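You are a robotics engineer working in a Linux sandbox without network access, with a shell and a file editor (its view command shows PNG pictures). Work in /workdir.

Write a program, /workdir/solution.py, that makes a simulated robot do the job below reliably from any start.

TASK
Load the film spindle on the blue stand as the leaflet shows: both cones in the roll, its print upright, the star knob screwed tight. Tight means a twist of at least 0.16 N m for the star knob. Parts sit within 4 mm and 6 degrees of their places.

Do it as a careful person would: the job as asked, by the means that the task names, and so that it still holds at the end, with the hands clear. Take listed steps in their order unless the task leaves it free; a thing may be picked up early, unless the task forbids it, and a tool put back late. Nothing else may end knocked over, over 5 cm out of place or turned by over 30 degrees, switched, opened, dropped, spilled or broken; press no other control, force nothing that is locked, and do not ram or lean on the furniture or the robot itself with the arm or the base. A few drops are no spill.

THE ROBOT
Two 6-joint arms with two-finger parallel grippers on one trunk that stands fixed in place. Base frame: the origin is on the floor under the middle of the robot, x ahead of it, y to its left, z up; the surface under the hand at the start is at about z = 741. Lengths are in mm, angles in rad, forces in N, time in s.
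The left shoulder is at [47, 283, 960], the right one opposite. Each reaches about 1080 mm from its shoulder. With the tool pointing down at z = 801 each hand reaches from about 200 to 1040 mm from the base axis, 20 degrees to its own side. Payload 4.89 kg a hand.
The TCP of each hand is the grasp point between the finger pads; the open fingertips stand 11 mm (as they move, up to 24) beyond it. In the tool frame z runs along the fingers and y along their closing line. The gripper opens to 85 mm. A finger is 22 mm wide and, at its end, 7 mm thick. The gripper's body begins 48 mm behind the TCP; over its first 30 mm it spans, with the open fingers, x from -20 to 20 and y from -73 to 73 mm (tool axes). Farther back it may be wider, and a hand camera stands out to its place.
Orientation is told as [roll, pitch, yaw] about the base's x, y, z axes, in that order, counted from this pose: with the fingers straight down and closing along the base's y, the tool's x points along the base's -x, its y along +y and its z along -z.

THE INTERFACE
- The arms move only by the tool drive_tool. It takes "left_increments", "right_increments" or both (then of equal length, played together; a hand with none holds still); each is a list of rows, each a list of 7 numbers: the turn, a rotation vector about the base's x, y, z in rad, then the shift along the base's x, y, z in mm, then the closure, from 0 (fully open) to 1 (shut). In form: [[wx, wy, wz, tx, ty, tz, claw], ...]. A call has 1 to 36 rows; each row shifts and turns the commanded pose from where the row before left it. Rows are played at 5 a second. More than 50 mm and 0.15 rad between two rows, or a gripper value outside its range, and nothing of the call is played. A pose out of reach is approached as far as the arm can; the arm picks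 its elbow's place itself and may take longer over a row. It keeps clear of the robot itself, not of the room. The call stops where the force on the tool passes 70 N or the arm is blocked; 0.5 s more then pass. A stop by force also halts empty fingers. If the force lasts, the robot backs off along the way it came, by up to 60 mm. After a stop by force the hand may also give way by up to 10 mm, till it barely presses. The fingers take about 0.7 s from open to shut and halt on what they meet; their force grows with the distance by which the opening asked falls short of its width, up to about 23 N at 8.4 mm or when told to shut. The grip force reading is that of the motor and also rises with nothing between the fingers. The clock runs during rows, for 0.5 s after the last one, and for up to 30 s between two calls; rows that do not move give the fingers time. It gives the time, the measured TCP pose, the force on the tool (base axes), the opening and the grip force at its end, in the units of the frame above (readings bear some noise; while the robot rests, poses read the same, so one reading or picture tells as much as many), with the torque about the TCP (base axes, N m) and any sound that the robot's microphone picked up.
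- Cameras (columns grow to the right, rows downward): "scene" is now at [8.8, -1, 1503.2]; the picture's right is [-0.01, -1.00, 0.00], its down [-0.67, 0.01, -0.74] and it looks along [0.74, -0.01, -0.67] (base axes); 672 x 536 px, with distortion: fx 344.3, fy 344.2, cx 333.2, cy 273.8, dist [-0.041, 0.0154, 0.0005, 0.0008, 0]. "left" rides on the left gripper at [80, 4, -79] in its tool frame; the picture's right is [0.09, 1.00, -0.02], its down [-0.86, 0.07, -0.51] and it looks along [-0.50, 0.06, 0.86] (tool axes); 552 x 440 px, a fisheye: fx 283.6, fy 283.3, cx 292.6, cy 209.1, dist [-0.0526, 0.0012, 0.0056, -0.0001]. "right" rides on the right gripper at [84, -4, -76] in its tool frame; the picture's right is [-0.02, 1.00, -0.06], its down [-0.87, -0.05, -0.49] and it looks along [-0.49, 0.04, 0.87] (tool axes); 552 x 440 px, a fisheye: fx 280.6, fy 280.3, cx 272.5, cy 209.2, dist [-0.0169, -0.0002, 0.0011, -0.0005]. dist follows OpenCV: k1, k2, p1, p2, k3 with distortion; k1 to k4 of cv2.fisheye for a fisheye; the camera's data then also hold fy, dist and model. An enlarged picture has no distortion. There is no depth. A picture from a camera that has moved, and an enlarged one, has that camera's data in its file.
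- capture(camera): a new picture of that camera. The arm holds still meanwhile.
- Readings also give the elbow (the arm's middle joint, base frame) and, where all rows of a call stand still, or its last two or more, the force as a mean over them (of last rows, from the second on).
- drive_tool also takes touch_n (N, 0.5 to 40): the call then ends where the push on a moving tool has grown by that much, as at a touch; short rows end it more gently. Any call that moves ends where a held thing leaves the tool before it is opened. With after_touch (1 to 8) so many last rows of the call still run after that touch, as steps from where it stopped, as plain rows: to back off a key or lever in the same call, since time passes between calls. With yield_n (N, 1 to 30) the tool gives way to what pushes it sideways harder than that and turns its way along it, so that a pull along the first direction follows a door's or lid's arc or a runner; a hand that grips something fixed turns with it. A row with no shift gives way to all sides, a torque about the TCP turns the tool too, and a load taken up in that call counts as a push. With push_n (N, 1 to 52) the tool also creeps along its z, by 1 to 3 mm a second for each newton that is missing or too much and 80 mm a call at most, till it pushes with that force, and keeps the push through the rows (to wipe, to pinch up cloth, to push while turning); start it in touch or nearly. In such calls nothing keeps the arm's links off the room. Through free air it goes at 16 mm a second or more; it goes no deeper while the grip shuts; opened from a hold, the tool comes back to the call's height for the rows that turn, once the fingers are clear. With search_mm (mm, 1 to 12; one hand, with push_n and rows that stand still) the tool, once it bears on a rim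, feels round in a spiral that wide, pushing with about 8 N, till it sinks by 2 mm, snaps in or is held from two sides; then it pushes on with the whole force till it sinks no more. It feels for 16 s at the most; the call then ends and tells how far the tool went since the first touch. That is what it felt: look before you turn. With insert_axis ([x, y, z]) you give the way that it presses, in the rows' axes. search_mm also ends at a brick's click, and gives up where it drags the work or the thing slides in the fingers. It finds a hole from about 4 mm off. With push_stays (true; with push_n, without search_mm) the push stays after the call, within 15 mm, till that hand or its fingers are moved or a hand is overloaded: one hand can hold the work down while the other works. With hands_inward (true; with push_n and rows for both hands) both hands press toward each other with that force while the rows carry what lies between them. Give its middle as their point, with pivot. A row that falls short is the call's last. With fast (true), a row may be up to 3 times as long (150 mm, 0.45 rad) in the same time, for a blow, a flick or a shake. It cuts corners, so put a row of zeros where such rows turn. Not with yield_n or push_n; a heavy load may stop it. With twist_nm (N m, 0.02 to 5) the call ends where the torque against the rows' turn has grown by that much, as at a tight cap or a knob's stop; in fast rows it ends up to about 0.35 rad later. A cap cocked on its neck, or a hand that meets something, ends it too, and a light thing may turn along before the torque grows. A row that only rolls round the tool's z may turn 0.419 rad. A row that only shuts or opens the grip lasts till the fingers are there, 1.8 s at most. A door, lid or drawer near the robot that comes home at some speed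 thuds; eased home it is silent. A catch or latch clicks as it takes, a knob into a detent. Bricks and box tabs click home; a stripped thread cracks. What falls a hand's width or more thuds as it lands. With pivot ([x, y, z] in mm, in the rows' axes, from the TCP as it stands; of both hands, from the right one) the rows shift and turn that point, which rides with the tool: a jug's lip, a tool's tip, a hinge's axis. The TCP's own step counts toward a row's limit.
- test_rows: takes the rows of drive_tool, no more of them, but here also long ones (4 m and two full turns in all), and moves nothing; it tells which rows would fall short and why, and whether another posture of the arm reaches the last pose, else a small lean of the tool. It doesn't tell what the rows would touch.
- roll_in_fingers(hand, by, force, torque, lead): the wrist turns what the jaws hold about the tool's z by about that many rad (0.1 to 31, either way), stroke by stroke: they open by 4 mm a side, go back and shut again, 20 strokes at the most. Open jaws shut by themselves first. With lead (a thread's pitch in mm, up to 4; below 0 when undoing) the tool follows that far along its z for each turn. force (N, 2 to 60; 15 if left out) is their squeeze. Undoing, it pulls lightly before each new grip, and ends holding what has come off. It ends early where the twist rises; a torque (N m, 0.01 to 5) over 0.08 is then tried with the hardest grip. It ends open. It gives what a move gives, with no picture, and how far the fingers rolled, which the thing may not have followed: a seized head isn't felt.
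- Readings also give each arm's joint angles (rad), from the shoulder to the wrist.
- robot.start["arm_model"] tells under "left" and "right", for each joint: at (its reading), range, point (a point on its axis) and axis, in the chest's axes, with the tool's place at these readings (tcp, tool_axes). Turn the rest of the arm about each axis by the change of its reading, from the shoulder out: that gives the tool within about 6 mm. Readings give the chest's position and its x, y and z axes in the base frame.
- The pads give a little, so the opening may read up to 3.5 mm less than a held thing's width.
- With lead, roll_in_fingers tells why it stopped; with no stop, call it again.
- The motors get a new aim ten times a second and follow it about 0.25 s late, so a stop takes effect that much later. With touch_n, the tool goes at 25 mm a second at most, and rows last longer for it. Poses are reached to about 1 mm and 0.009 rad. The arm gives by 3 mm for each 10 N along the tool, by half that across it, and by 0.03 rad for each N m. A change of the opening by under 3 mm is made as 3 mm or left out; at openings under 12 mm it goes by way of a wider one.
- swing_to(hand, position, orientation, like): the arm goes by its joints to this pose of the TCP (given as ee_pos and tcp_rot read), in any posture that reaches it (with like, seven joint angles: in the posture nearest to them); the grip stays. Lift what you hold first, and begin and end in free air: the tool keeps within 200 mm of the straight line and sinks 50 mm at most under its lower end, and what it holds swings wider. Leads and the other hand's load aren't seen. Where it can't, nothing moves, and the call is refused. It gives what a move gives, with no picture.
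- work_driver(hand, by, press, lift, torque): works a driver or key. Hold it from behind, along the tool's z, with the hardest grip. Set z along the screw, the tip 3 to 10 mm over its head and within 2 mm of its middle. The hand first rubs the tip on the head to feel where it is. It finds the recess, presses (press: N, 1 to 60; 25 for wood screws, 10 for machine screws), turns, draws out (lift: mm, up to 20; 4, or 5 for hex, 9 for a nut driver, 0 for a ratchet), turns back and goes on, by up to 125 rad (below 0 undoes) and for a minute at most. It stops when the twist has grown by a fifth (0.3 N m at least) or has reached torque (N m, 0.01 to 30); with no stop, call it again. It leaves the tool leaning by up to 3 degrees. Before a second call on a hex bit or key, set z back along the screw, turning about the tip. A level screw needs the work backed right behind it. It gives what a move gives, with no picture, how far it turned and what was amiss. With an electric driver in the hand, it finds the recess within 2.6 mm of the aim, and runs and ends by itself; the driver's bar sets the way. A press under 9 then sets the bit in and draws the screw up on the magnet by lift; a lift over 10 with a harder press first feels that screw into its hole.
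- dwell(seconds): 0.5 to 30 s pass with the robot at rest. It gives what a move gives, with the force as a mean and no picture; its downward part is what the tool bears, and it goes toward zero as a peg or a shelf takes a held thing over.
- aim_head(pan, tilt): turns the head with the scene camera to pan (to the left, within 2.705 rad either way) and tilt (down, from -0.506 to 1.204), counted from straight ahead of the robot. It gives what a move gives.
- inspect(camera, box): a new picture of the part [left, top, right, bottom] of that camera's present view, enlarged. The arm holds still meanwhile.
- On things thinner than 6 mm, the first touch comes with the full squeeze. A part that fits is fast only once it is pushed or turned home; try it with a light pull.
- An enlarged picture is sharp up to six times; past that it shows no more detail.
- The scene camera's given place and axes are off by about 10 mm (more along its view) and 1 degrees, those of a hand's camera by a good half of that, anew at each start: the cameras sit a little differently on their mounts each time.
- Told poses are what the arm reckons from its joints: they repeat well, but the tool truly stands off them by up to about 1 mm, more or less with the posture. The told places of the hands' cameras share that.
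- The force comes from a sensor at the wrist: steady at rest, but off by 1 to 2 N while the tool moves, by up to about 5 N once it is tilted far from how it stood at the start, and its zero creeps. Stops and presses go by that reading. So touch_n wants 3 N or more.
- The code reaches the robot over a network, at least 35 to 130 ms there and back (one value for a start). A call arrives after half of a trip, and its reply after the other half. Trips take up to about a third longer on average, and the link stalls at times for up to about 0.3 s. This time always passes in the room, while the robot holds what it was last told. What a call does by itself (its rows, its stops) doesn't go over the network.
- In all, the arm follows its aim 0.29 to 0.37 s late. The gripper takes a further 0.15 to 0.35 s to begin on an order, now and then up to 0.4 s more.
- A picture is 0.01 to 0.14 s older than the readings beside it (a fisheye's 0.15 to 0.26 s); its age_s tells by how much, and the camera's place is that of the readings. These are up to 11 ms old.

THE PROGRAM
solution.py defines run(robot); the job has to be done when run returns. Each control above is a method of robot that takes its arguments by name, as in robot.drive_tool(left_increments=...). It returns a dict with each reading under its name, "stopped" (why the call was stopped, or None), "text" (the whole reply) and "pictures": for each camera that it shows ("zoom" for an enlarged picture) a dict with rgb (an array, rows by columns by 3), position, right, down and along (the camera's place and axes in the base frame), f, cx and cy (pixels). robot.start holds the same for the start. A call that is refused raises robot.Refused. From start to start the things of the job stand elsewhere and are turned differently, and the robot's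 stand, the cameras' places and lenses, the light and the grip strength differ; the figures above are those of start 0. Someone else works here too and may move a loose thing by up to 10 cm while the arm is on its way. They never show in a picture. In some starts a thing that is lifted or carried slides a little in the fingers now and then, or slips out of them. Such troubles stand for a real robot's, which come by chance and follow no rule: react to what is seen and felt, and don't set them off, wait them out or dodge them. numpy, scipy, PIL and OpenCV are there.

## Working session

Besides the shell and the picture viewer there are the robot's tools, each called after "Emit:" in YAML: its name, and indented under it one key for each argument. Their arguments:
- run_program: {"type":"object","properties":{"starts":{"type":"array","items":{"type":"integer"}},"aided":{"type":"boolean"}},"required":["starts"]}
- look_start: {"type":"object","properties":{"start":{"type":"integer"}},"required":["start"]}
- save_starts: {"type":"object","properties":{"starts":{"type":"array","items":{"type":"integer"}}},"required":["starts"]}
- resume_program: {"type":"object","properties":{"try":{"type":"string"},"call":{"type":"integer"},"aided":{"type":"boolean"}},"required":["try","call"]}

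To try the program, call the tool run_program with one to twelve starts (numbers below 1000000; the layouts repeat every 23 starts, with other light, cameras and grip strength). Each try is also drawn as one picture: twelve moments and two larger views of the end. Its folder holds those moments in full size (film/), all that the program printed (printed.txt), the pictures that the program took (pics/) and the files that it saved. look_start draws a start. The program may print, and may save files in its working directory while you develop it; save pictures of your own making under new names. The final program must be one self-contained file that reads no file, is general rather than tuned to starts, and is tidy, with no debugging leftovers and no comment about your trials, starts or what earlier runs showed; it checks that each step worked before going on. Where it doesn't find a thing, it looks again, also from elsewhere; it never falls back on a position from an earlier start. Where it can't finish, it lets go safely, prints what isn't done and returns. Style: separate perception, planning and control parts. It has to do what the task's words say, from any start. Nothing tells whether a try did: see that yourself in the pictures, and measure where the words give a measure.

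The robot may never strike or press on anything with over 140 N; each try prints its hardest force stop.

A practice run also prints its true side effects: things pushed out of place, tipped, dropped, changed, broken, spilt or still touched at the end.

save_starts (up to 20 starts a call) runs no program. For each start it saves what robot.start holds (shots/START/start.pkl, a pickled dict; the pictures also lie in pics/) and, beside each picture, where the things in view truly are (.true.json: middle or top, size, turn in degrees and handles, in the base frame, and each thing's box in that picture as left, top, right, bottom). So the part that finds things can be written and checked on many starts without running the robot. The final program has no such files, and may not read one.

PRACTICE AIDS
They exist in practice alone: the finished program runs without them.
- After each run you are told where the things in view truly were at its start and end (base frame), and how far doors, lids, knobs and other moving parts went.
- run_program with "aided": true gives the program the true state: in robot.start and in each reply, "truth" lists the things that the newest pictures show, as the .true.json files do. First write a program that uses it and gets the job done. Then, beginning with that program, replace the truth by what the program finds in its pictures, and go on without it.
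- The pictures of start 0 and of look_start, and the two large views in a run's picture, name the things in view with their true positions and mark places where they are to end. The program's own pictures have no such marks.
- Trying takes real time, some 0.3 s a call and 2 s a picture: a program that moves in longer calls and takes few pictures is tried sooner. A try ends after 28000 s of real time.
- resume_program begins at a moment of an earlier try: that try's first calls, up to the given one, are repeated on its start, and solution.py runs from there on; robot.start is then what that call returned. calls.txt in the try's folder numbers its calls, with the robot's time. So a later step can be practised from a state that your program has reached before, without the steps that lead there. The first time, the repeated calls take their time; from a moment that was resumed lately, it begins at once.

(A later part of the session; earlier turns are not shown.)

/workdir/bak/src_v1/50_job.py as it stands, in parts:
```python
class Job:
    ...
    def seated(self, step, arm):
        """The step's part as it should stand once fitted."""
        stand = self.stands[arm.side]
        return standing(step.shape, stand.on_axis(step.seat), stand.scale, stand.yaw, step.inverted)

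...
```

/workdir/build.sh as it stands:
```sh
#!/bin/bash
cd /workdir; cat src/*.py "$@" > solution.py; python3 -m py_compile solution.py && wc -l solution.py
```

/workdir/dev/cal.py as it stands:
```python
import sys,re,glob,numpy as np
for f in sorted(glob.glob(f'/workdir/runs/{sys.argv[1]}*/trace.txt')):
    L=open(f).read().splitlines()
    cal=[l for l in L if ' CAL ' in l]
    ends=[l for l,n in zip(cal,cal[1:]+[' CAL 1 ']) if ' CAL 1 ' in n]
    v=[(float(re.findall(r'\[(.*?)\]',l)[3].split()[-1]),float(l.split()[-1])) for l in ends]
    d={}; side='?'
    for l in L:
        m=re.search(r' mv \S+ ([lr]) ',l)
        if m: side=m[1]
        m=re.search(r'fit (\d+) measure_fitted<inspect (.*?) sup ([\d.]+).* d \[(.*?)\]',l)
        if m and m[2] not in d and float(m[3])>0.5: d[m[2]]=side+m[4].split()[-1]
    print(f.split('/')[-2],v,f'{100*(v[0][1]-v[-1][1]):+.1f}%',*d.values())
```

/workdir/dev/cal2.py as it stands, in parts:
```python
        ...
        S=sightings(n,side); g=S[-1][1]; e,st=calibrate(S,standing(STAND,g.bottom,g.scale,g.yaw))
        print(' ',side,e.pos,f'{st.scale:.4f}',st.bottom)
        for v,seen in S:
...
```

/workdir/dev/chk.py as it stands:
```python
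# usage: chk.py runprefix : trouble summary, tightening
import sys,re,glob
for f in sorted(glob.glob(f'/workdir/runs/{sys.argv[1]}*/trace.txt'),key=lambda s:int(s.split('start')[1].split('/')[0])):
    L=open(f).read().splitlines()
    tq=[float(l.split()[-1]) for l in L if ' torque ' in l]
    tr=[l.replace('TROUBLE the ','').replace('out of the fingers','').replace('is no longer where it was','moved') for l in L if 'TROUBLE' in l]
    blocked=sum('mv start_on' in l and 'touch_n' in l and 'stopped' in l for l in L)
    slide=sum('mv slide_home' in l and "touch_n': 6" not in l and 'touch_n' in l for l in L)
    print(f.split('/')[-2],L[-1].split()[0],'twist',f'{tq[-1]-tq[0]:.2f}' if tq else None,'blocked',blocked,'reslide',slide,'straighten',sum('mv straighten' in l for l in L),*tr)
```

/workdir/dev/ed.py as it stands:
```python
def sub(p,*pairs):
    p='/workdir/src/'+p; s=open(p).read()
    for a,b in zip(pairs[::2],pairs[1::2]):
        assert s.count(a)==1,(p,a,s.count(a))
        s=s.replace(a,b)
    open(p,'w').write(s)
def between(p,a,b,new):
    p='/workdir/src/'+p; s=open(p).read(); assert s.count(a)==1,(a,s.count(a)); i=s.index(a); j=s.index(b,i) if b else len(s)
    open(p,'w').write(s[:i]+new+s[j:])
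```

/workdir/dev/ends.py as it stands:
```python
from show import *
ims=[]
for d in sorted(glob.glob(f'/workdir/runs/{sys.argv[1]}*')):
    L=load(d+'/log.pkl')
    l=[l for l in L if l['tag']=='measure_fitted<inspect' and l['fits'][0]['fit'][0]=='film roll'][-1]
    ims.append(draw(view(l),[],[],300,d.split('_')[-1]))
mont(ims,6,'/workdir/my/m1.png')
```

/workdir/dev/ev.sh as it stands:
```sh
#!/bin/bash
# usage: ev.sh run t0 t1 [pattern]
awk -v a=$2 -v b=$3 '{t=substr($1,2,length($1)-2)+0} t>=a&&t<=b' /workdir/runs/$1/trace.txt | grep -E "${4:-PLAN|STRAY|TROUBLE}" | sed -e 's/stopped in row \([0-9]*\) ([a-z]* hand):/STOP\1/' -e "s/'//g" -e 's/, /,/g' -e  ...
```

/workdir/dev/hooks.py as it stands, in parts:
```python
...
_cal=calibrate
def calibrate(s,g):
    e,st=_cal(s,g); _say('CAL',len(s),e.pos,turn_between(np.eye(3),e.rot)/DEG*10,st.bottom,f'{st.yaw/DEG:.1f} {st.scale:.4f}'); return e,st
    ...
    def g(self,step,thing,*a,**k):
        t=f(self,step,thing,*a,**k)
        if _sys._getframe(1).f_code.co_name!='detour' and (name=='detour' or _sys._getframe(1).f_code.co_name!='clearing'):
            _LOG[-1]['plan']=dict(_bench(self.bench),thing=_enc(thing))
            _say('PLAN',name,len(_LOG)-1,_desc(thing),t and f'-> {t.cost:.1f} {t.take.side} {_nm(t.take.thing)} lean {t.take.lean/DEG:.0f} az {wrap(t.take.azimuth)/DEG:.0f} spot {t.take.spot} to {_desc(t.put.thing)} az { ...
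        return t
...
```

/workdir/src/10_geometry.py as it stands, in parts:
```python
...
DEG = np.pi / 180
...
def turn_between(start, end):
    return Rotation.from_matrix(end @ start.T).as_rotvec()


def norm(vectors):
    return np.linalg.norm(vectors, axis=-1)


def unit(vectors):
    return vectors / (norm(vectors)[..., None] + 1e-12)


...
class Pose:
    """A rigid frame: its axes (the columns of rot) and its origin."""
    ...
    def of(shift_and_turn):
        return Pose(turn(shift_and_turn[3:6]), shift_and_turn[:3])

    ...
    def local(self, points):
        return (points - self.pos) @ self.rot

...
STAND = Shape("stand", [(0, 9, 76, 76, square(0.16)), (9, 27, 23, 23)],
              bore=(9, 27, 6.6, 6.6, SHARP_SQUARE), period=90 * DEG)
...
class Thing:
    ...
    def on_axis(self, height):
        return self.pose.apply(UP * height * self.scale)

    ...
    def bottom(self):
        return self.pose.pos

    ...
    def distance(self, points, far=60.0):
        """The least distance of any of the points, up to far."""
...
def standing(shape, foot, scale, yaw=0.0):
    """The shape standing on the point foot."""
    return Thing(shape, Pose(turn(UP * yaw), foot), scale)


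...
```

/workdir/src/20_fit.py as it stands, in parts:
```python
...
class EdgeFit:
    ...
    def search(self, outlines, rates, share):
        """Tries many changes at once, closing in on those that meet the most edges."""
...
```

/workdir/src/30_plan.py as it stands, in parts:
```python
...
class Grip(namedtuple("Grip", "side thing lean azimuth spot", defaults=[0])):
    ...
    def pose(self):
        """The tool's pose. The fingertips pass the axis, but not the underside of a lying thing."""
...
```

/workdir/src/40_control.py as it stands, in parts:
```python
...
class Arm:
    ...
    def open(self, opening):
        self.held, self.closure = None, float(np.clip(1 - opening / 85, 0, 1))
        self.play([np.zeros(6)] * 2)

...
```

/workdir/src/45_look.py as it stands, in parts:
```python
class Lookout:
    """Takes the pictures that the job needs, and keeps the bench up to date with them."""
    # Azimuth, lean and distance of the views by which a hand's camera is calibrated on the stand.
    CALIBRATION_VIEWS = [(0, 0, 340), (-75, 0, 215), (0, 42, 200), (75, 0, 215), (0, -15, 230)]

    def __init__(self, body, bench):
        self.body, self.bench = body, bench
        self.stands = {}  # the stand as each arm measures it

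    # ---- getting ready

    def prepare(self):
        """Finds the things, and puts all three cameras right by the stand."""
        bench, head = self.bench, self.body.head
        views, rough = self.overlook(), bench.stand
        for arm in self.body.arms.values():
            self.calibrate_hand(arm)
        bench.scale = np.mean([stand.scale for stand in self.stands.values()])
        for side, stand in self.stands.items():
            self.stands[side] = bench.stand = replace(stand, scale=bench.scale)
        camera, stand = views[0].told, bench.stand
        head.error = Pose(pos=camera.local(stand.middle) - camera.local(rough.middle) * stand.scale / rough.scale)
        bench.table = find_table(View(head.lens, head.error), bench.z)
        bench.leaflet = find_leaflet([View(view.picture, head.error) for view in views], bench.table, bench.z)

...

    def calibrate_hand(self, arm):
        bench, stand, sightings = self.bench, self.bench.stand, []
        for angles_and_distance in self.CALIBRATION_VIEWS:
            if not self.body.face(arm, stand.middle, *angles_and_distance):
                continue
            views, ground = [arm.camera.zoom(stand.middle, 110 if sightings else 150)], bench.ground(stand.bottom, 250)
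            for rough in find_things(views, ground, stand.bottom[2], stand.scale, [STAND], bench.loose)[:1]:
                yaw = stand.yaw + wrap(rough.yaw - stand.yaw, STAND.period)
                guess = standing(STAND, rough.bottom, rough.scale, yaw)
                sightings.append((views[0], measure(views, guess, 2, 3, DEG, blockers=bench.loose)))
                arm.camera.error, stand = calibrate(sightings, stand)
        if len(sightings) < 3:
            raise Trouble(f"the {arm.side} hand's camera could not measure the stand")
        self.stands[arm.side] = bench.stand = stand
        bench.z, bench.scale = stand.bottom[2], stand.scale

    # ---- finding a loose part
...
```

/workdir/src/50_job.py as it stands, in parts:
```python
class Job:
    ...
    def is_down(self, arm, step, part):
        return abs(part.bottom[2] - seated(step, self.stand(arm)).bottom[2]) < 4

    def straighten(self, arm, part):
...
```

```bash
cd /workdir/dev && cat > e_.py <<'E'
from ed import *
open('/workdir/src/24_calib.py','w').write('''

def calibrate(sightings, guess, scale_spread=0.05):
    """A hand camera's mounting error and the stand, from sightings (view, stand as fitted in it)."""
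    face = STAND.layers[0].z1

    def unpack(unknowns):
        shift, yaw, scale = unknowns[6:9], unknowns[9], unknowns[10] * scale_spread
        return Pose.of(unknowns), standing(STAND, guess.bottom + shift, guess.scale + scale, guess.yaw + yaw)

    def misfit(unknowns):
        error, stand = unpack(unknowns)
        terms = [unknowns / ([5, 5, 9] + [0.6 * DEG] * 3 + [30, 30, 15, 5 * DEG, 1])]
        for view, seen in sightings:
            camera = view.told @ error
            ray = camera.rot @ view.camera.local(seen.on_axis(face)) * stand.scale / seen.scale
            gap = camera.pos + ray - stand.on_axis(face)
            axes = camera.rot @ view.camera.rot.T @ seen.pose.rot
            terms += [np.cross(gap, unit(ray)) / 0.5, [gap @ unit(ray) / (0.004 * norm(ray))],
                      turn_between(stand.pose.rot, axes) / (0.25 * DEG)]
        return np.concatenate(terms)

    return unpack(least_squares(misfit, np.zeros(11), x_scale="jac", loss="soft_l1", f_scale=2).x)
''')
sub('45_look.py',
'''    # Azimuth, lean and distance of the views by which a hand's camera is calibrated on the stand.
    CALIBRATION_VIEWS = [(0, 0, 340), (-75, 0, 215), (0, 42, 200), (75, 0, 215), (0, -15, 230)]
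''','''    # The views by which a hand's camera is calibrated: aim beside the stand, azimuth, lean and distance.
    CALIBRATION_VIEWS = [(0, 0, 0, 340), (0, -75, 0, 215), (0, 0, 42, 200), (0, 75, 0, 215),
                         (80, 0, -15, 230), (-80, 0, -15, 230)]
''',
'''        for arm in self.body.arms.values():
            self.calibrate_hand(arm)
        bench.scale = np.mean([stand.scale for stand in self.stands.values()])
        for side, stand in self.stands.items():
            self.stands[side] = bench.stand = replace(stand, scale=bench.scale)
''','''        sightings = {arm: self.calibrate_hand(arm) for arm in self.body.arms.values()}
        agreed = replace(bench.stand, scale=np.mean([stand.scale for stand in self.stands.values()]))
        for arm in sightings:
            self.adopt(arm, *calibrate(sightings[arm], agreed, 0.0))
''',
'''    def calibrate_hand(self, arm):
        bench, stand, sightings = self.bench, self.bench.stand, []
        for angles_and_distance in self.CALIBRATION_VIEWS:
            if not self.body.face(arm, stand.middle, *angles_and_distance):
''','''    def calibrate_hand(self, arm):
        """Measures the stand from several sides to put the hand's camera right; gives the sightings."""
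        bench, stand, sightings = self.bench, self.bench.stand, []
        for aside, *angles_and_distance in self.CALIBRATION_VIEWS:
            if not self.body.face(arm, stand.middle + Y * aside, *angles_and_distance):
''',
'''        self.stands[arm.side] = bench.stand = stand
        bench.z, bench.scale = stand.bottom[2], stand.scale
''','''        self.adopt(arm, arm.camera.error, stand)
        return sightings

    def adopt(self, arm, error, stand):
        arm.camera.error, self.stands[arm.side] = error, stand
        self.bench.stand, self.bench.z, self.bench.scale = stand, stand.bottom[2], stand.scale
''')
sub('50_job.py',
'''        return abs(part.bottom[2] - seated(step, self.stand(arm)).bottom[2]) < 4
''','''        """Whether the part is on its seat, whose height is known the less well the higher it lies."""
        return abs(part.bottom[2] - seated(step, self.stand(arm)).bottom[2]) < 4 + 0.008 * step.seat
''')
E
python3 e_.py; sed -i 's/^def calibrate(s,g):/def calibrate(s,g,*a):/; s/e,st=_cal(s,g); _say(.CAL.,len(s)/e,st=_cal(s,g,*a); _say("FIX" if a else "CAL",len(s)/' hooks.py; cd ..; ./build.sh dev/hooks.py; cd dev; cat > t_.py <<'E'
from cal2 import *
for n in ('034_start119','033_start103','031_start60','033_start104'):
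    R={}
    for side in('left','right'):
        S=sightings(n,side); g=S[-1][1]; R[side]=(S,*calibrate(S,standing(STAND,g.bottom,g.scale,g.yaw)))
    m=np.mean([r[2].scale for r in R.values()])
    for side,(S,e,st) in R.items():
        e2,s2=calibrate(S,replace(R['right'][2],scale=m),0.0); print(n,side,e.pos,st.bottom,f'{st.scale:.4f}','->',e2.pos,s2.bottom,f'{s2.scale:.4f}')
E
python3 t_.py
```

```text
2006 solution.py
034_start119 left [-0.64 -3.93 20.15] [850.04  -4.96 739.8 ] 1.0094 -> [-0.72 -3.66 18.19] [850.21  -4.95 738.7 ] 1.0227
034_start119 right [  3.16  -5.42 -10.76] [850.76  -5.35 738.88] 1.0359 -> [ 2.87 -5.78 -8.04] [850.79  -5.39 739.29] 1.0227
033_start103 left [-8.94 -9.56 -3.17] [806.23 113.55 746.07] 1.0129 -> [-9.17 -9.38 -6.46] [806.11 113.52 745.57] 1.0286
033_start103 right [ 2.13 -3.72 12.41] [806.82 113.78 745.  ] 1.0443 -> [ 2.32 -4.08 15.03] [806.76 113.75 745.97] 1.0286
031_start60 left [-0.27 -1.39  3.76] [ 771.08 -145.42  748.44] 0.9928 -> [-0.18 -1.56  5.44] [ 771.1  -145.43  748.84] 0.9842
031_start60 right [ 2.38 -0.59 -1.78] [ 770.97 -144.82  748.23] 0.9757 -> [ 2.36 -0.41 -3.7 ] [ 770.96 -144.8   748.04] 0.9842
033_start104 left [-1.16 -4.17  1.5 ] [834.02  36.35 749.25] 1.0010 -> [-1.15 -4.13  1.31] [834.02  36.35 749.22] 1.0020
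033_start104 right [-5.64 -3.53  4.77] [833.65  36.77 748.8 ] 1.0030 -> [-5.63 -3.55  4.95] [833.65  36.77 748.86] 1.0020
```

```bash
cd /workdir && cat src/22_find.py src/23_stray.py
```

```text
def colour_maps(view, table_points):
    """For each colour of the job, how well each pixel matches it (0 to 1).

    The picture is first balanced on the green of the work top, seen at table_points.
    """
    smooth = cv2.GaussianBlur(view.picture["rgb"], (0, 0), 1.0).astype(np.float32) + 1
    columns, rows = view.project(table_points[view.shows(table_points)]).astype(int).T
    seen = smooth[rows, columns] if len(rows) else smooth.reshape(-1, 3)
    greenness = seen[:, 1] / seen[:, ::2].max(1)
    top = np.median(seen[greenness >= np.percentile(greenness, 50)], 0)
    hue, saturation, value = cv2.split(cv2.cvtColor(smooth / top * np.float32([0.83, 1, 0.85]), cv2.COLOR_RGB2HSV))

    def tint(middle, width, least):
        return ramp(np.abs(wrap(hue - middle, 360)), width + 10, width) * ramp(saturation, 0.7 * least, least)

    table = tint(127, 40, 0.12) * ramp(value, 0.25, 0.4) * ramp(value, 1.5, 1.35) * ramp(smooth.min(2), 240, 225)
    return {"table": table, "blue": tint(218, 26, 0.3) * ramp(value, 0.3, 0.5),
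            "red": tint(2, 23, 0.5), "yellow": tint(43, 23, 0.53), "wood": tint(30, 20, 0.22),
            "black": (1 - table) * ramp(value, 0.85, 0.7) * ramp(saturation, 0.55, 0.4),
            "white": (1 - table) * ramp(value, 0.85, 1.05) * ramp(saturation, 0.36, 0.26)}


def opened(mask, size):
    """The mask without what is narrower than size."""
    return cv2.morphologyEx(np.uint8(mask), cv2.MORPH_OPEN, np.ones((size, size)))


class Ground:
    """A level grid over a region, on which pictures are seen as from straight above."""
    CELL = 2.0

    def __init__(self, corners):
        low, high = np.min(corners, 0), np.max(corners, 0)
        self.xy = np.stack(np.meshgrid(*(np.arange(low[k], high[k], self.CELL) for k in (0, 1))), -1)
        self.region = self.within(corners)

    def within(self, corners):
        cells = np.rint((np.asarray(corners)[:, :2] - self.xy[0, 0]) / self.CELL).astype(np.int32)
        return cv2.fillConvexPoly(np.zeros(self.xy.shape[:2], np.uint8), cv2.convexHull(cells), 1) > 0

    def points(self, z):
        return np.dstack([self.xy, np.full(self.xy.shape[:2], z)])

    def colour(self, views, name, z):
        points = self.points(z)
        for view in views:
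            view.maps = view.maps or colour_maps(view, points[self.region][::7])
        return np.max([view.sample(view.maps[name], points) for view in views], 0)

    def ring_mean(self, values, inner, outer):
        steps = np.arange(-(outer // self.CELL), outer // self.CELL + 1) * self.CELL
        radius = np.hypot(*np.meshgrid(steps, steps))
        ring = ((radius >= inner) & (radius <= outer)).astype(np.float32)
        return cv2.filter2D(values, -1, ring / ring.sum(), borderType=cv2.BORDER_CONSTANT)

    def largest_patch(self, mask):
        """The places on the border of the largest patch in mask, or None."""
        borders = cv2.findContours(opened(mask & self.region, 3), cv2.RETR_EXTERNAL, cv2.CHAIN_APPROX_NONE)[0]
        if not borders:
            return None
        columns, rows = max(borders, key=cv2.contourArea)[:, 0].T
        return self.xy[rows, columns]


def find_table(view, z):
    """The corners of the work top ahead of the robot, just inside its rim."""
    ground = Ground(list(product((300, 1300), (-900, 900))))
    border = ground.largest_patch(ground.colour([view], "table", z) > 0.5)
    if border is None:
        return None
    corners = cv2.convexHull(border.astype(np.float32))[:, 0]
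    return corners - 8 * np.sign(corners - border.mean(0))


def find_leaflet(views, table, z):
    """The leaflet, as a block behind the edge on which it stands, or None."""
    ground = Ground(table)
    paper = cv2.morphologyEx(ground.colour(views, "white", z), cv2.MORPH_CLOSE, np.ones((5, 5)))
    border = ground.largest_patch(paper > 0.4)
    if border is None or np.ptp(border[:, 1]) < 200:
        return None
    across = np.unique(border[:, 1])
    front = np.array([border[border[:, 1] == y, 0].min() for y in across])
    on_line = max((np.abs(front - front[k] - skew * (across - across[k])) < 5
                   for k in range(0, len(across), 5) for skew in np.arange(-0.6, 0.6, 0.02)), key=np.sum)
    line, middle = np.polyfit(across[on_line], front[on_line], 1), np.mean(np.percentile(across[on_line], (2, 98)))
    back = unit(np.array([1, -line[0], 0]))
    return standing(LEAFLET, (np.polyval(line, middle), middle, z) + back * LEAFLET.radius, 1.0, bearing(back))


# How a resting thing shows from above: its colour fills one ring, at that height, and not the other.
Look = namedtuple("Look", "colour height filled empty")
LOOKS = {
    STAND: Look("blue", 9, (0, 80), (105, 120)),
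    HOLDER: Look("wood", 15, (0, 42), (60, 72)),
    ROLL: Look("white", 124, (38, 48), (0, 32)),
    PLATE: Look("black", 26, (0, 64), (67, 78)),
    PLATE.inverted: Look("black", 12, (0, 64), (67, 78)),
    PULLEY: Look("yellow", 6, (8, 26), (31, 40)),
    DISC: Look("red", 4, (8, 21), (25, 33)),
    KNOB: Look("yellow", 15, (6, 21), (29, 37)),
    KNOB.inverted: Look("yellow", 6, (6, 21), (29, 37)),
}


def yaw_from_patch(shape, offsets, weights):
    """The turn of a square or a star, from where its colour reaches out."""
    if not shape.period:
        return 0.0
    order, angles = round(2 * np.pi / shape.period), np.arange(360) * DEG
    own = np.sum(max(shape.layers, key=lambda layer: layer.r0).outline(angles) * np.exp(1j * order * angles))
    near = np.abs(norm(offsets) / shape.radius - 1.1) < 0.35
    return np.angle(np.sum(weights[near] * np.exp(1j * order * bearing(offsets[near]))) / own) / order


def best_view(views, thing):
    return min(views, key=lambda view: norm(view.project(thing.middle) - view.size / 2))


def fit_spindle(view, holder, blockers=()):
    """The spindle as it stands in its holder, the foot square with it."""
    guess = standing(SPINDLE, holder.on_axis(HOLDER.height - SPINDLE.layers[0].z1), holder.scale, holder.yaw)
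    return measure([view], guess, 0.5, tilt=0.5 * DEG, yaw=0, blockers=[holder, *blockers])


def read_foot(view, spindle):
    """The spindle, spun as the lower edges of its square foot show where they stand out."""
    half, pixel = SPINDLE.layers[0].r0, view.pixel_size(spindle.bottom)
    edge = np.linspace((half, -0.85 * half, 0), (half, 0.85 * half, 0), 15) * spindle.scale

    def contrast(face):
        points = face.pose.apply(edge)
        if (view.camera.pos - points[0]) @ face.pose.rot[:, 0] < 0:
            return 0.0
        pixels = view.project(points)
        run = pixels[-1] - pixels[0]
        normals = np.tile(unit(run)[::-1] * (1, -1), (len(edge), 1))
        strength = view.edge_strength(pixels, normals, np.linspace(-0.8, 0.8, 25) / pixel, 0.12 / pixel)
        return np.sqrt(strength).mean(0).max() * abs(run[0]) * pixel / 10

    contrasts = np.reshape([contrast(spindle.spun(angle * DEG)) for angle in range(360)], (4, 90)).sum(0)
    return spindle.spun(contrasts.argmax() * DEG) if contrasts.max() > 2.1 else spindle


def read_print(views, thing, blockers):
    """Tells a roll from one upside down: the label's black sign and the eye mark lie toward its top."""
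    if thing.shape.name != ROLL.name:
        return thing
    angles, heights = np.meshgrid(np.arange(360) * DEG, np.arange(0.5, ROLL.height))
    wall = thing.pose.apply(ROLL.layers[0].rim(heights, angles) * thing.scale)
    outward, balance = unit(wall[0] - thing.on_axis(heights[0, 0])), 0.0
    for view in views:
        facing = np.sum(outward * unit(view.camera.pos - wall), -1) > 0.27
        seen = facing & view.sees(wall.reshape(-1, 3), blockers).reshape(facing.shape)
        red = view.sample(view.picture["rgb"], wall)[..., 0] + 1.0
        ink = ramp(red / cv2.morphologyEx(red, cv2.MORPH_CLOSE, np.ones((1, 21))), 0.8, 0.5) * seen
        for way in (1, -1):
            sign, mark = (ink * seen[::-1])[::way][76:99], cv2.blur(ink, (9, 4))[::way][115:122]
            balance += way * (sign.sum() + 100 * mark.max())
    return replace(thing, shape=ROLL.inverted if balance < -30 * thing.axis[2] else ROLL)


def find_things(views, ground, z, scale, shapes=tuple(LOOKS), blockers=()):
    """The things that stand at height z within the ground's region, clearest first."""
    found = []
    for shape in shapes:
        look = LOOKS[shape]
        colour = ground.colour(views, look.colour, z + look.height * scale)
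        match = (ground.ring_mean(colour, *np.multiply(look.filled, scale))
                 - ground.ring_mean(colour, *np.multiply(look.empty, scale))) * ground.region
        for _ in range(4):
            if match.max() < 0.45:
                break
            foot = np.append(ground.xy[np.unravel_index(match.argmax(), match.shape)], z)
            offsets = ground.xy - foot[:2]
            guess = standing(shape, foot, scale, yaw_from_patch(shape, offsets, colour))
            thing = measure([best_view(views, guess)], guess, 3, 0, 0.5 * DEG, 5 * DEG, 0.03, blockers)
            found.append((thing.support + 0.3 * match.max(), thing))
            match[norm(offsets) < 1.5 * shape.radius] = 0
    things = []
    for _, thing in sorted(found, key=lambda each: -each[0]):
        apart = (norm(thing.bottom - other.bottom) > 0.6 * (thing.shape.radius + other.shape.radius)
                 for other in things)
        if thing.support > 0.4 and all(apart):
            things.append(thing)
    spindles = [fit_spindle(best_view(views, thing), thing, blockers) for thing in things if thing.shape is HOLDER]
    things = [read_print(views, thing, [*blockers, *(set(things) - {thing})]) for thing in things]
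    return things + [spindle for spindle in spindles if spindle.support > 0.25]


def unexplained(view, ground, z, known, shape):
    """Two masks on the ground: where the view seems to show a part of that shape, and where one could be."""
    def shown(things):
        seen = view.sees(ground.points(z).reshape(-1, 3), things).reshape(ground.region.shape)
        return cv2.erode(opened(seen, 7), np.ones((5, 5))) > 0

    plain = {STAND, LEAFLET}  # things against which the part stands out, by colour or by size
    if shape in (SPINDLE, ROLL):
        match = ground.colour([view], "table", z) + ground.colour([view], "blue", z) < 0.5
    else:
        match = ground.colour([view], LOOKS[shape].colour, z) > 0.3
        plain |= {PLATE, PLATE.inverted} - {shape, shape.inverted}
    clear = shown([thing for thing in known if thing.shape not in plain])
    bare = clear & shown([thing for thing in known if thing.shape in plain - {STAND}])
    too_wide = opened(match & clear, int(2.8 * shape.radius / ground.CELL) | 1)
    return opened(match & clear & ground.region, 3) > too_wide, match | ~bare


def stray_spots(view, ground, z, known, shape):
    """Places where the view may show a part of that shape, each with the area that it covers."""
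    own, _ = unexplained(view, ground, z, known, shape)
    _, _, sizes, middles = cv2.connectedComponentsWithStats(own.astype(np.uint8))
    spots, eye = [], view.camera.pos
    for area, middle in zip(sizes[1:, cv2.CC_STAT_AREA] * ground.CELL ** 2, middles[1:]):
        if area > 0.3 * shape.radius * max(shape.radius, shape.height):
            behind = np.append(ground.xy[0, 0] + middle * ground.CELL, z)
            level = max([z] + [thing.middle[2] for thing in known if thing.hides(behind[None], eye)[0]])
            rise = level + min(shape.radius, shape.height / 2) - z
            spots.append((area, behind + (eye - behind) * rise / (eye[2] - z)))
    return spots


def rough_poses(views, ground, z, known, guess, count=8):
    """Some unlike poses round the guess in which the thing keeps within what the views may show of it."""
    skin = 0.95 * guess.scale * (guess.shape.skin - UP * guess.shape.height / 2)
    penalties = []
    for view in views:
        gaps = [cv2.distanceTransform(np.uint8(~mask), cv2.DIST_L2, 3).clip(0, 99)
                for mask in unexplained(view, ground, z, known, guess.shape)]
        penalties.append(0.3 * np.log1p(gaps[0]) + np.log1p(gaps[1]))

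    def misfit(middles, turns):
        points = middles[:, None] + skin @ turns.transpose(0, 2, 1)
        lowest = points[..., 2].min(1) - z
        total = np.maximum(-0.05 * lowest, 0.001 * lowest)
        for view, penalty in zip(views, penalties):
            rays = points - view.camera.pos
            cells = ((points + rays * (z - points[..., 2:]) / rays[..., 2:])[..., :2] - ground.xy[0, 0]) / ground.CELL
            total += cv2.remap(penalty, cells.astype(np.float32), None, cv2.INTER_LINEAR, borderValue=6).mean(1)
        return total

    random, tries = np.random.default_rng(0), 150
    middles, turns = np.tile(guess.middle, (tries, 1)), Rotation.random(tries, random).as_matrix()
    misfits = misfit(middles, turns)
    for step in np.geomspace(20, 0.5, 200):
        others = (middles + random.normal(0, step, (tries, 3)),
                  turn(random.normal(0, min(step / norm(skin).max(), 0.2), (tries, 3))) @ turns)
        news = misfit(*others)
        better = news < misfits
        middles[better], turns[better], misfits[better] = others[0][better], others[1][better], news[better]
    things = []
    for best in np.argsort(misfits):
        thing = replace(guess, pose=Pose(turns[best]))
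        thing = thing.shifted(middles[best] - thing.middle)
        if all(norm(thing.axis - other.axis) > 0.4 or norm(thing.middle - other.middle) > 12 for other in things):
            things.append(thing)
    return things[:count]


def overlap(view, ground, z, known, thing):
    """How well the thing's outline covers a patch that seems to show it (0 to 1)."""
    seeming, possible = unexplained(view, ground, z, known, thing.shape)
    covered = thing.hides(ground.points(z).reshape(-1, 3), view.camera.pos).reshape(seeming.shape)
    near = cv2.dilate(np.uint8(covered), np.ones((11, 11))) > 0
    return np.sum(covered & seeming) / max(np.sum(near & seeming | covered & ~possible), 0.3 * covered.sum(), 1)


def find_stray(views, ground, z, known, guess):
    """A thing that lies somewhere round the guess, any way up, from views of two or more sides."""
    shape = guess.shape

    def refined(things, shift, yaw):
        tilt = shift / max(shape.radius, shape.height / 2)
        return clearest(measure(views, thing, shift, 1.5 * shift, tilt, yaw, blockers=known) for thing in things)

    best = refined(rough_poses(views, ground, z, known, guess), 3, 10 * DEG)
    reverse = replace(best.inverted, shape=shape)
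    if shape.radius > shape.height / 2:
        widest = np.mean(max(shape.layers, key=lambda layer: layer.r0)[:2])
        reverse = reverse.shifted(best.on_axis(widest) - reverse.on_axis(widest))
    spins = np.linspace(0, shape.period, 5, endpoint=False) if shape.period else [0]
    best = refined([end.spun(spin) for end in (best, refined([reverse], 3, 10 * DEG)) for spin in spins], 2, 5 * DEG)
    best = refined([best], 0.7, 3 * DEG)
    covering = np.mean([overlap(view, ground, z, known, best) for view in views])
    best = replace(best, support=(2 * best.support + covering) / 3)
    return read_print(views, best if best.axis[2] > 0 else best.inverted, known)
```

```bash
cd /workdir && cat > dev/t_.py <<'E'
import re,glob,collections
A=collections.defaultdict(list);B=collections.defaultdict(list)
for f in sorted(glob.glob('/workdir/runs/03[1234]_*/trace.txt')):
    if '119' in f: continue
    absent=False; best={}
    for l in open(f):
        if 'TROUBLE' in l: absent=True
        if 'PLAN' in l: absent=False
        m=re.search(r'fit (\d+) measure_fitted<inspect (.*?) sup ([\d.]+)',l)
        if m: k=(m[1],m[2],absent); best[k]=max(best.get(k,0),float(m[3]))
    for (i,n,a),s in best.items(): (A if a else B)[n].append(s)
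for n in B: print(n,'present min',sorted(B[n])[:4],'absent max',sorted(A[n])[::-1][:6])
E
python3 dev/t_.py
```

```text
spindle present min [0.79, 0.8, 0.8, 0.82] absent max [0.87, 0.87, 0.86, 0.86, 0.86, 0.86]
brass pulley present min [0.92, 0.94, 0.95, 0.95] absent max [0.2, 0.2, 0.19, 0.19, 0.18, 0.17]
side plate~ present min [0.68, 0.69, 0.7, 0.7] absent max [0.07, 0.06, 0.06, 0.06, 0.06, 0.06]
film roll present min [0.68, 0.7, 0.71, 0.74] absent max [0.12, 0.1, 0.09, 0.07, 0.05, 0.01]
side plate present min [0.59, 0.61, 0.62, 0.62] absent max [0.17, 0.17, 0.17, 0.15, 0.12, 0.11]
red disc present min [0.8, 0.8, 0.81, 0.81] absent max []
star knob present min [0.93, 0.94, 0.95, 0.95] absent max [0.26, 0.21]
```

Emit:
run_program:
  starts: [119,103,60,130,131,132,133,134,138,139,140,141]

```text
start 119: the program ran to its end; ended at 748 s after 330 calls; force stops 0; side effects: none; picture: runs/037_start119/film.png
truly, at the start (base frame, mm): 
truly, at the end (base frame, mm): spindle middle [851.0, -6.0, 855.0], turned 48.0 degrees; brass pulley middle [851.0, -5.0, 777.0], turned -87.0 degrees; side plate middle [851.0, -5.0, 803.0], turned -167.0 degrees; printed film roll middle [851.0, -5.0, 861.0], turned 112.0 degrees; side plate middle [851.0, -5.0, 920.0], turned -74.0 degrees; red brake disc middle [851.0, -5.0, 943.0], turned -81.0 degrees; star knob middle [851.0, -6.0, 959.0], turned -34.0 degrees
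Done: the spindle is loaded and the star knob is tight.

start 103: the program ran to its end; ended at 668 s after 277 calls; force stops 0; side effects: none; picture: runs/037_start103/film.png
truly, at the start (base frame, mm): spindle middle [751.0, 301.0, 860.0], turned 70.0 degrees; brass pulley middle [653.0, 302.0, 752.0], turned -50.0 degrees; side plate middle [695.0, 490.0, 765.0], turned -41.0 degrees; printed film roll middle [964.0, -132.0, 809.0], turned 85.0 degrees; side plate middle [755.0, -263.0, 765.0], turned -126.0 degrees; red brake disc middle [630.0, -125.0, 750.0], turned -125.0 degrees; star knob middle [722.0, -57.0, 756.0], turned 140.0 degrees; spindle holder middle [751.0, 301.0, 758.0], turned -107.0 degrees
truly, at the end (base frame, mm): spindle middle [807.0, 113.0, 862.0], turned 92.0 degrees; brass pulley middle [807.0, 113.0, 785.0], turned -54.0 degrees; side plate middle [807.0, 113.0, 810.0], turned -61.0 degrees; printed film roll middle [808.0, 113.0, 868.0], turned 79.0 degrees; side plate middle [807.0, 113.0, 927.0], turned -116.0 degrees; red brake disc middle [807.0, 113.0, 950.0], turned -113.0 degrees; star knob middle [807.0, 113.0, 965.0], turned -77.0 degrees
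Trouble: the film roll is no longer where it was.
Done: the spindle is loaded and the star knob is tight.

start 60: the program ran to its end; ended at 653 s after 267 calls; force stops 0; side effects: none; picture: runs/037_start60/film.png
truly, at the start (base frame, mm): 
truly, at the end (base frame, mm): spindle middle [771.0, -145.0, 860.0], turned 95.0 degrees; brass pulley middle [771.0, -145.0, 786.0], turned -176.0 degrees; side plate middle [771.0, -145.0, 810.0], turned 44.0 degrees; printed film roll middle [772.0, -145.0, 866.0], turned 179.0 degrees; side plate middle [771.0, -145.0, 922.0], turned -62.0 degrees; red brake disc middle [771.0, -145.0, 944.0], turned 39.0 degrees; star knob middle [771.0, -145.0, 959.0], turned -12.0 degrees
Done: the spindle is loaded and the star knob is tight.

start 130: the program ran to its end; ended at 661 s after 277 calls; force stops 0; side effects: none; picture: runs/037_start130/film.png
truly, at the start (base frame, mm): spindle middle [878.0, 215.0, 840.0], turned -101.0 degrees; brass pulley middle [987.0, 11.0, 738.0], turned -6.0 degrees; side plate middle [840.0, 413.0, 751.0], turned -118.0 degrees; printed film roll middle [905.0, -228.0, 793.0], turned 160.0 degrees; side plate middle [717.0, -331.0, 751.0], turned -61.0 degrees; red brake disc middle [600.0, 165.0, 736.0], turned -77.0 degrees; star knob middle [597.0, -164.0, 743.0], turned -26.0 degrees; spindle holder middle [878.0, 215.0, 745.0], turned -100.0 degrees
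truly, at the end (base frame, mm): spindle middle [739.0, -11.0, 842.0], turned -71.0 degrees; side plate middle [739.0, -11.0, 793.0], turned -137.0 degrees; printed film roll middle [738.0, -11.0, 848.0], turned 158.0 degrees; side plate middle [739.0, -11.0, 903.0], turned -50.0 degrees; red brake disc middle [739.0, -11.0, 925.0], turned -81.0 degrees; star knob middle [739.0, -11.0, 939.0], turned 88.0 degrees
Done: the spindle is loaded and the star knob is tight.

start 131: the program ran to its end; ended at 689 s after 299 calls; force stops 0; side effects: none; picture: runs/037_start131/film.png
truly, at the start (base frame, mm): 
truly, at the end (base frame, mm): spindle middle [865.0, -55.0, 858.0], turned -109.0 degrees; brass pulley middle [865.0, -56.0, 782.0], turned -44.0 degrees; side plate middle [865.0, -56.0, 806.0], turned 134.0 degrees; printed film roll middle [865.0, -56.0, 864.0], turned -154.0 degrees; side plate middle [865.0, -56.0, 922.0], turned -72.0 degrees; red brake disc middle [865.0, -56.0, 945.0], turned -78.0 degrees; star knob middle [865.0, -55.0, 960.0], turned 157.0 degrees
Done: the spindle is loaded and the star knob is tight.

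start 132: the program ran to its end; ended at 778 s after 342 calls; force stops 0; side effects: none; picture: runs/037_start132/film.png
truly, at the start (base frame, mm): spindle middle [923.0, 127.0, 846.0], turned 82.0 degrees; brass pulley middle [685.0, 115.0, 739.0], turned -128.0 degrees; side plate middle [645.0, 289.0, 752.0], turned -119.0 degrees; printed film roll middle [876.0, -329.0, 796.0], turned -51.0 degrees; side plate middle [687.0, -318.0, 752.0], turned -120.0 degrees; red brake disc middle [577.0, -8.0, 737.0], turned -97.0 degrees; star knob middle [909.0, -132.0, 744.0], turned 103.0 degrees; loading stand middle [780.0, -20.0, 747.0], turned -107.0 degrees; spindle holder middle [923.0, 127.0, 746.0], turned -98.0 degrees
truly, at the end (base frame, mm): spindle middle [780.0, -20.0, 847.0], turned 69.0 degrees; brass pulley middle [780.0, -21.0, 772.0], turned -132.0 degrees; side plate middle [780.0, -20.0, 796.0], turned -138.0 degrees; printed film roll middle [780.0, -20.0, 853.0], turned 38.0 degrees; side plate middle [780.0, -20.0, 911.0], turned -139.0 degrees; red brake disc middle [780.0, -20.0, 933.0], turned -102.0 degrees; star knob middle [780.0, -20.0, 948.0], turned 93.0 degrees
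Trouble: the film roll slipped out of the fingers.
Trouble: the film roll slipped out of the fingers.
Trouble: the fingers met something on their way down to the film roll.
Trouble: the film roll has swung in the fingers.
Done: the spindle is loaded and the star knob is tight.

start 133: the program ran to its end; ended at 654 s after 283 calls; force stops 0; side effects: none; picture: runs/037_start133/film.png
truly, at the start (base frame, mm): 
truly, at the end (base frame, mm): spindle middle [783.0, 25.0, 848.0], turned -143.0 degrees; brass pulley middle [783.0, 24.0, 771.0], turned -63.0 degrees; side plate middle [784.0, 25.0, 796.0], turned 164.0 degrees; printed film roll middle [784.0, 25.0, 854.0], turned 140.0 degrees; side plate middle [783.0, 25.0, 911.0], turned -94.0 degrees; red brake disc middle [783.0, 25.0, 934.0], turned 122.0 degrees; star knob middle [783.0, 25.0, 949.0], turned -79.0 degrees
Trouble: the side plate is no longer where it was.
Done: the spindle is loaded and the star knob is tight.

start 134: the program ran to its end; ended at 626 s after 262 calls; force stops 0; side effects: none; picture: runs/037_start134/film.png
truly, at the start (base frame, mm): 
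truly, at the end (base frame, mm): spindle middle [758.0, 80.0, 855.0], turned -130.0 degrees; brass pulley middle [758.0, 80.0, 780.0], turned -23.0 degrees; side plate middle [758.0, 80.0, 804.0], turned -28.0 degrees; printed film roll middle [758.0, 81.0, 861.0], turned -103.0 degrees; side plate middle [758.0, 80.0, 919.0], turned -68.0 degrees; red brake disc middle [758.0, 80.0, 941.0], turned 112.0 degrees; star knob middle [758.0, 80.0, 956.0], turned -82.0 degrees
Done: the spindle is loaded and the star knob is tight.

start 138: the program ran to its end; ended at 634 s after 263 calls; force stops 0; side effects: none; picture: runs/037_start138/film.png
truly, at the start (base frame, mm): 
truly, at the end (base frame, mm): spindle middle [798.0, -111.0, 859.0], turned 51.0 degrees; brass pulley middle [799.0, -111.0, 781.0], turned 27.0 degrees; side plate middle [798.0, -111.0, 806.0], turned 7.0 degrees; printed film roll middle [799.0, -111.0, 865.0], turned 4.0 degrees; side plate middle [798.0, -111.0, 923.0], turned -76.0 degrees; red brake disc middle [798.0, -111.0, 947.0], turned -57.0 degrees; star knob middle [798.0, -111.0, 962.0], turned -38.0 degrees
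Done: the spindle is loaded and the star knob is tight.

start 139: the program ran to its end; ended at 728 s after 326 calls; force stops 0; side effects: none; picture: runs/037_start139/film.png
truly, at the start (base frame, mm): 
truly, at the end (base frame, mm): spindle middle [879.0, -11.0, 847.0], turned 81.0 degrees; brass pulley middle [879.0, -11.0, 772.0], turned -30.0 degrees; side plate middle [879.0, -11.0, 796.0], turned 132.0 degrees; printed film roll middle [880.0, -11.0, 853.0], turned 14.0 degrees; side plate middle [879.0, -11.0, 910.0], turned -57.0 degrees; red brake disc middle [879.0, -11.0, 933.0], turned 27.0 degrees; star knob middle [879.0, -11.0, 948.0], turned -105.0 degrees
Done: the spindle is loaded and the star knob is tight.

start 140: the program ran to its end; ended at 763 s after 313 calls; force stops 0; side effects: none; picture: runs/037_start140/film.png
truly, at the start (base frame, mm): 
truly, at the end (base frame, mm): spindle middle [738.0, 71.0, 862.0], turned 59.0 degrees; brass pulley middle [738.0, 70.0, 783.0], turned -75.0 degrees; side plate middle [739.0, 71.0, 809.0], turned -177.0 degrees; printed film roll middle [739.0, 71.0, 868.0], turned -9.0 degrees; side plate middle [739.0, 71.0, 927.0], turned -70.0 degrees; red brake disc middle [739.0, 71.0, 951.0], turned -76.0 degrees; star knob middle [738.0, 71.0, 966.0], turned 93.0 degrees
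Trouble: the side plate slipped out of the fingers.
Trouble: the film roll slipped out of the fingers.
Done: the spindle is loaded and the star knob is tight.

start 141: the program ran to its end; ended at 631 s after 262 calls; force stops 0; side effects: none; picture: runs/037_start141/film.png
truly, at the start (base frame, mm): 
truly, at the end (base frame, mm): spindle middle [766.0, -49.0, 854.0], turned 39.0 degrees; brass pulley middle [765.0, -49.0, 775.0], turned -156.0 degrees; side plate middle [766.0, -49.0, 801.0], turned 134.0 degrees; printed film roll middle [766.0, -49.0, 860.0], turned 179.0 degrees; side plate middle [766.0, -49.0, 919.0], turned -103.0 degrees; red brake disc middle [766.0, -49.0, 943.0], turned 108.0 degrees; star knob middle [766.0, -49.0, 958.0], turned -63.0 degrees
Done: the spindle is loaded and the star knob is tight.
```

```bash
cd /workdir && cp -r src bak/src_v3; python3 dev/cal.py 037; python3 dev/chk.py 037 | cut -c1-150; dev/ev.sh 037_start132 200 600 | cut -c1-220; cd dev && python3 ends.py 037
```

```text
037_start103 [(745.7, 1.0201), (745.6, 1.0297)] -1.0% l0.9 l1.4 l0.3 r-0.1 r1.3 l0.8 l0.7
037_start119 [(738.1, 1.0314), (739.3, 1.0353)] -0.4% l0.8 l1.3 l0.2 r0.2 r0.8 l0.5 r1.
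037_start130 [(731.9, 0.9694), (733.2, 0.966)] +0.3% l0.6 l1.2 l0.1 r-0.8 r0.4 l-0.2 r0.3
037_start131 [(744.1, 1.0157), (742.9, 1.0187)] -0.3% l0.3 r1.1 l-0.1 r-0.6 r-0. r0.1 r0.1
037_start132 [(732.6, 1.0144), (732.5, 1.0084)] +0.6% l0.3 l0.9 l-0.1 r-0.4 r0.2 r-0. r0.3
037_start133 [(732.3, 1.0166), (732.3, 1.0159)] +0.1% l0.8 l0.8 l0.2 r0.2 r1.3 l0.5 r1.4
037_start134 [(741.9, 1.0093), (741.0, 1.0114)] -0.2% l0.7 l1.2 l0.4 r-0.6 r-0.1 l-0.4 r-0.
037_start138 [(740.9, 1.0334), (742.9, 1.0324)] +0.1% l1. r1.1 l0.3 r-0.4 r0.3 r0.2 r0.2
037_start139 [(735.1, 1.0042), (734.3, 1.0024)] +0.2% l0.8 r1.5 l-0. r-0.3 r0.3 l-0.1 r0.5
037_start140 [(742.8, 1.0435), (744.8, 1.0431)] +0.0% l0.6 l0.7 l-0. r-0.3 l0.3 l-0.1 l0.6
037_start141 [(735.3, 1.0394), (735.9, 1.0389)] +0.1% l1.5 l2. l1. r-0.1 r0.9 l1.2 r1.1
037_start60 [(748.8, 0.9873), (748.3, 0.9834)] +0.4% r1.1 r1.7 l0.7 r0.3 r0.9 r0.8 r1.1
037_start60 [653] twist 0.25 blocked 2 reslide 0 straighten 0
037_start103 [668] twist 0.25 blocked 0 reslide 0 straighten 0 [230] film roll moved
037_start119 [748] twist 0.25 blocked 0 reslide 0 straighten 0
037_start130 [661] twist 0.27 blocked 0 reslide 0 straighten 3
037_start131 [689] twist 0.24 blocked 0 reslide 0 straighten 0
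037_start132 [778] twist 0.24 blocked 0 reslide 0 straighten 0 [234] film roll slipped  [282] film roll slipped  [328] fingers met something on their 
037_start133 [654] twist 0.24 blocked 0 reslide 0 straighten 0 [181] side plate moved
037_start134 [626] twist 0.28 blocked 0 reslide 0 straighten 0
037_start138 [634] twist 0.27 blocked 0 reslide 1 straighten 0
037_start139 [728] twist 0.26 blocked 0 reslide 0 straighten 0
037_start140 [763] twist 0.28 blocked 0 reslide 0 straighten 0 [196] side plate slipped  [296] film roll slipped 
037_start141 [631] twist 0.27 blocked 0 reslide 0 straighten 0
[215] PLAN fitting 36 roll sup 0.59 at [867.3 -330.6 732.5] slope 0.3>-82 -> 0.8 right roll lean 42 az 0 spot 1 to roll at [779.3 -19.1 790.1] slope 0.0>0 az 15
[234] TROUBLE the roll slipped out of the fingers
[260] STRAY [43,44] [867.1 -338.7 795.3] roll sup 0.79 at [875.3 -335.8 732.2] slope 0.4>22 
[260] PLAN fitting 44 roll sup 0.79 at [875.3 -335.8 732.2] slope 0.4>22 -> 0.8 right roll lean 42 az 0 spot 1 to roll at [779.3 -19.1 790.1] slope 0.0>0 az 15
[282] TROUBLE the roll slipped out of the fingers
[310] STRAY [50,51] [737.8 -461.4 783.2] roll~ sup 0.94 at [689.6 -491.3 782.4] slope 89.9>31 
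[310] PLAN fitting 51 roll~ sup 0.94 at [689.6 -491.3 782.4] slope 89.9>31 -> 5.2 right roll lean 42 az -149 spot 0 to roll at [779.3 -19.1 790.1] slope 0.0>0 az 15
[328] TROUBLE the fingers met something on their way down to the roll
[358] STRAY [57,58] [743.5 -459.3 783.3] roll~ sup 0.92 at [693.6 -487.5 781.7] slope 89.9>32 
[358] PLAN fitting 58 roll~ sup 0.92 at [693.6 -487.5 781.7] slope 89.9>32 -> 5.2 right roll lean 42 az -148 spot 0 to roll at [779.3 -19.1 790.1] slope 0.0>0 az 15
[388] TROUBLE the roll has swung in the fingers
[388] PLAN detour 62 roll sup 0.71 at [856.3 3.1 999. ] slope 45.7>-165 -> 1.1 right roll lean 42 az 15 spot 0 to roll at [806. -188. 732.5] slope 0.0>0 az 15
[427] STRAY [68,69] [800.3 -190.5 795.4] roll sup 0.82 at [802.2 -187.5 732.1] slope 0.3>20 
[427] PLAN fitting 69 roll sup 0.82 at [802.2 -187.5 732.1] slope 0.3>20 -> 0.8 right roll lean 42 az 15 spot 1 to roll at [779.3 -19.1 790.1] slope 0.0>0 az 15
[473] PLAN fitting 74 plate sup 0.75 at [672.5 -289.7 732.5] slope 0.4>-50 -> 0.2 right plate lean 0 az 0 spot 0 to plate at [779.3 -19.1 891.3] slope 0.0>0 az 15
[513] PLAN fitting 80 red disc sup 0.90 at [576.2 -4.7 732.5] slope 0.1>-17 -> 0.1 right red disc lean 0 az 30 spot 0 to red disc at [779.3 -19.1 928.7] slope 0.0>0 az 30
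[553] PLAN fitting 86 knob sup 0.83 at [904.8 -131.8 732.5] slope 0.0>-20 yaw -19.0 -> 0.4 right knob lean 20 az 30 spot 0 to knob at [779.3 -19.1 937.1] slope 0.0>0 yaw -16.7 az 30
```

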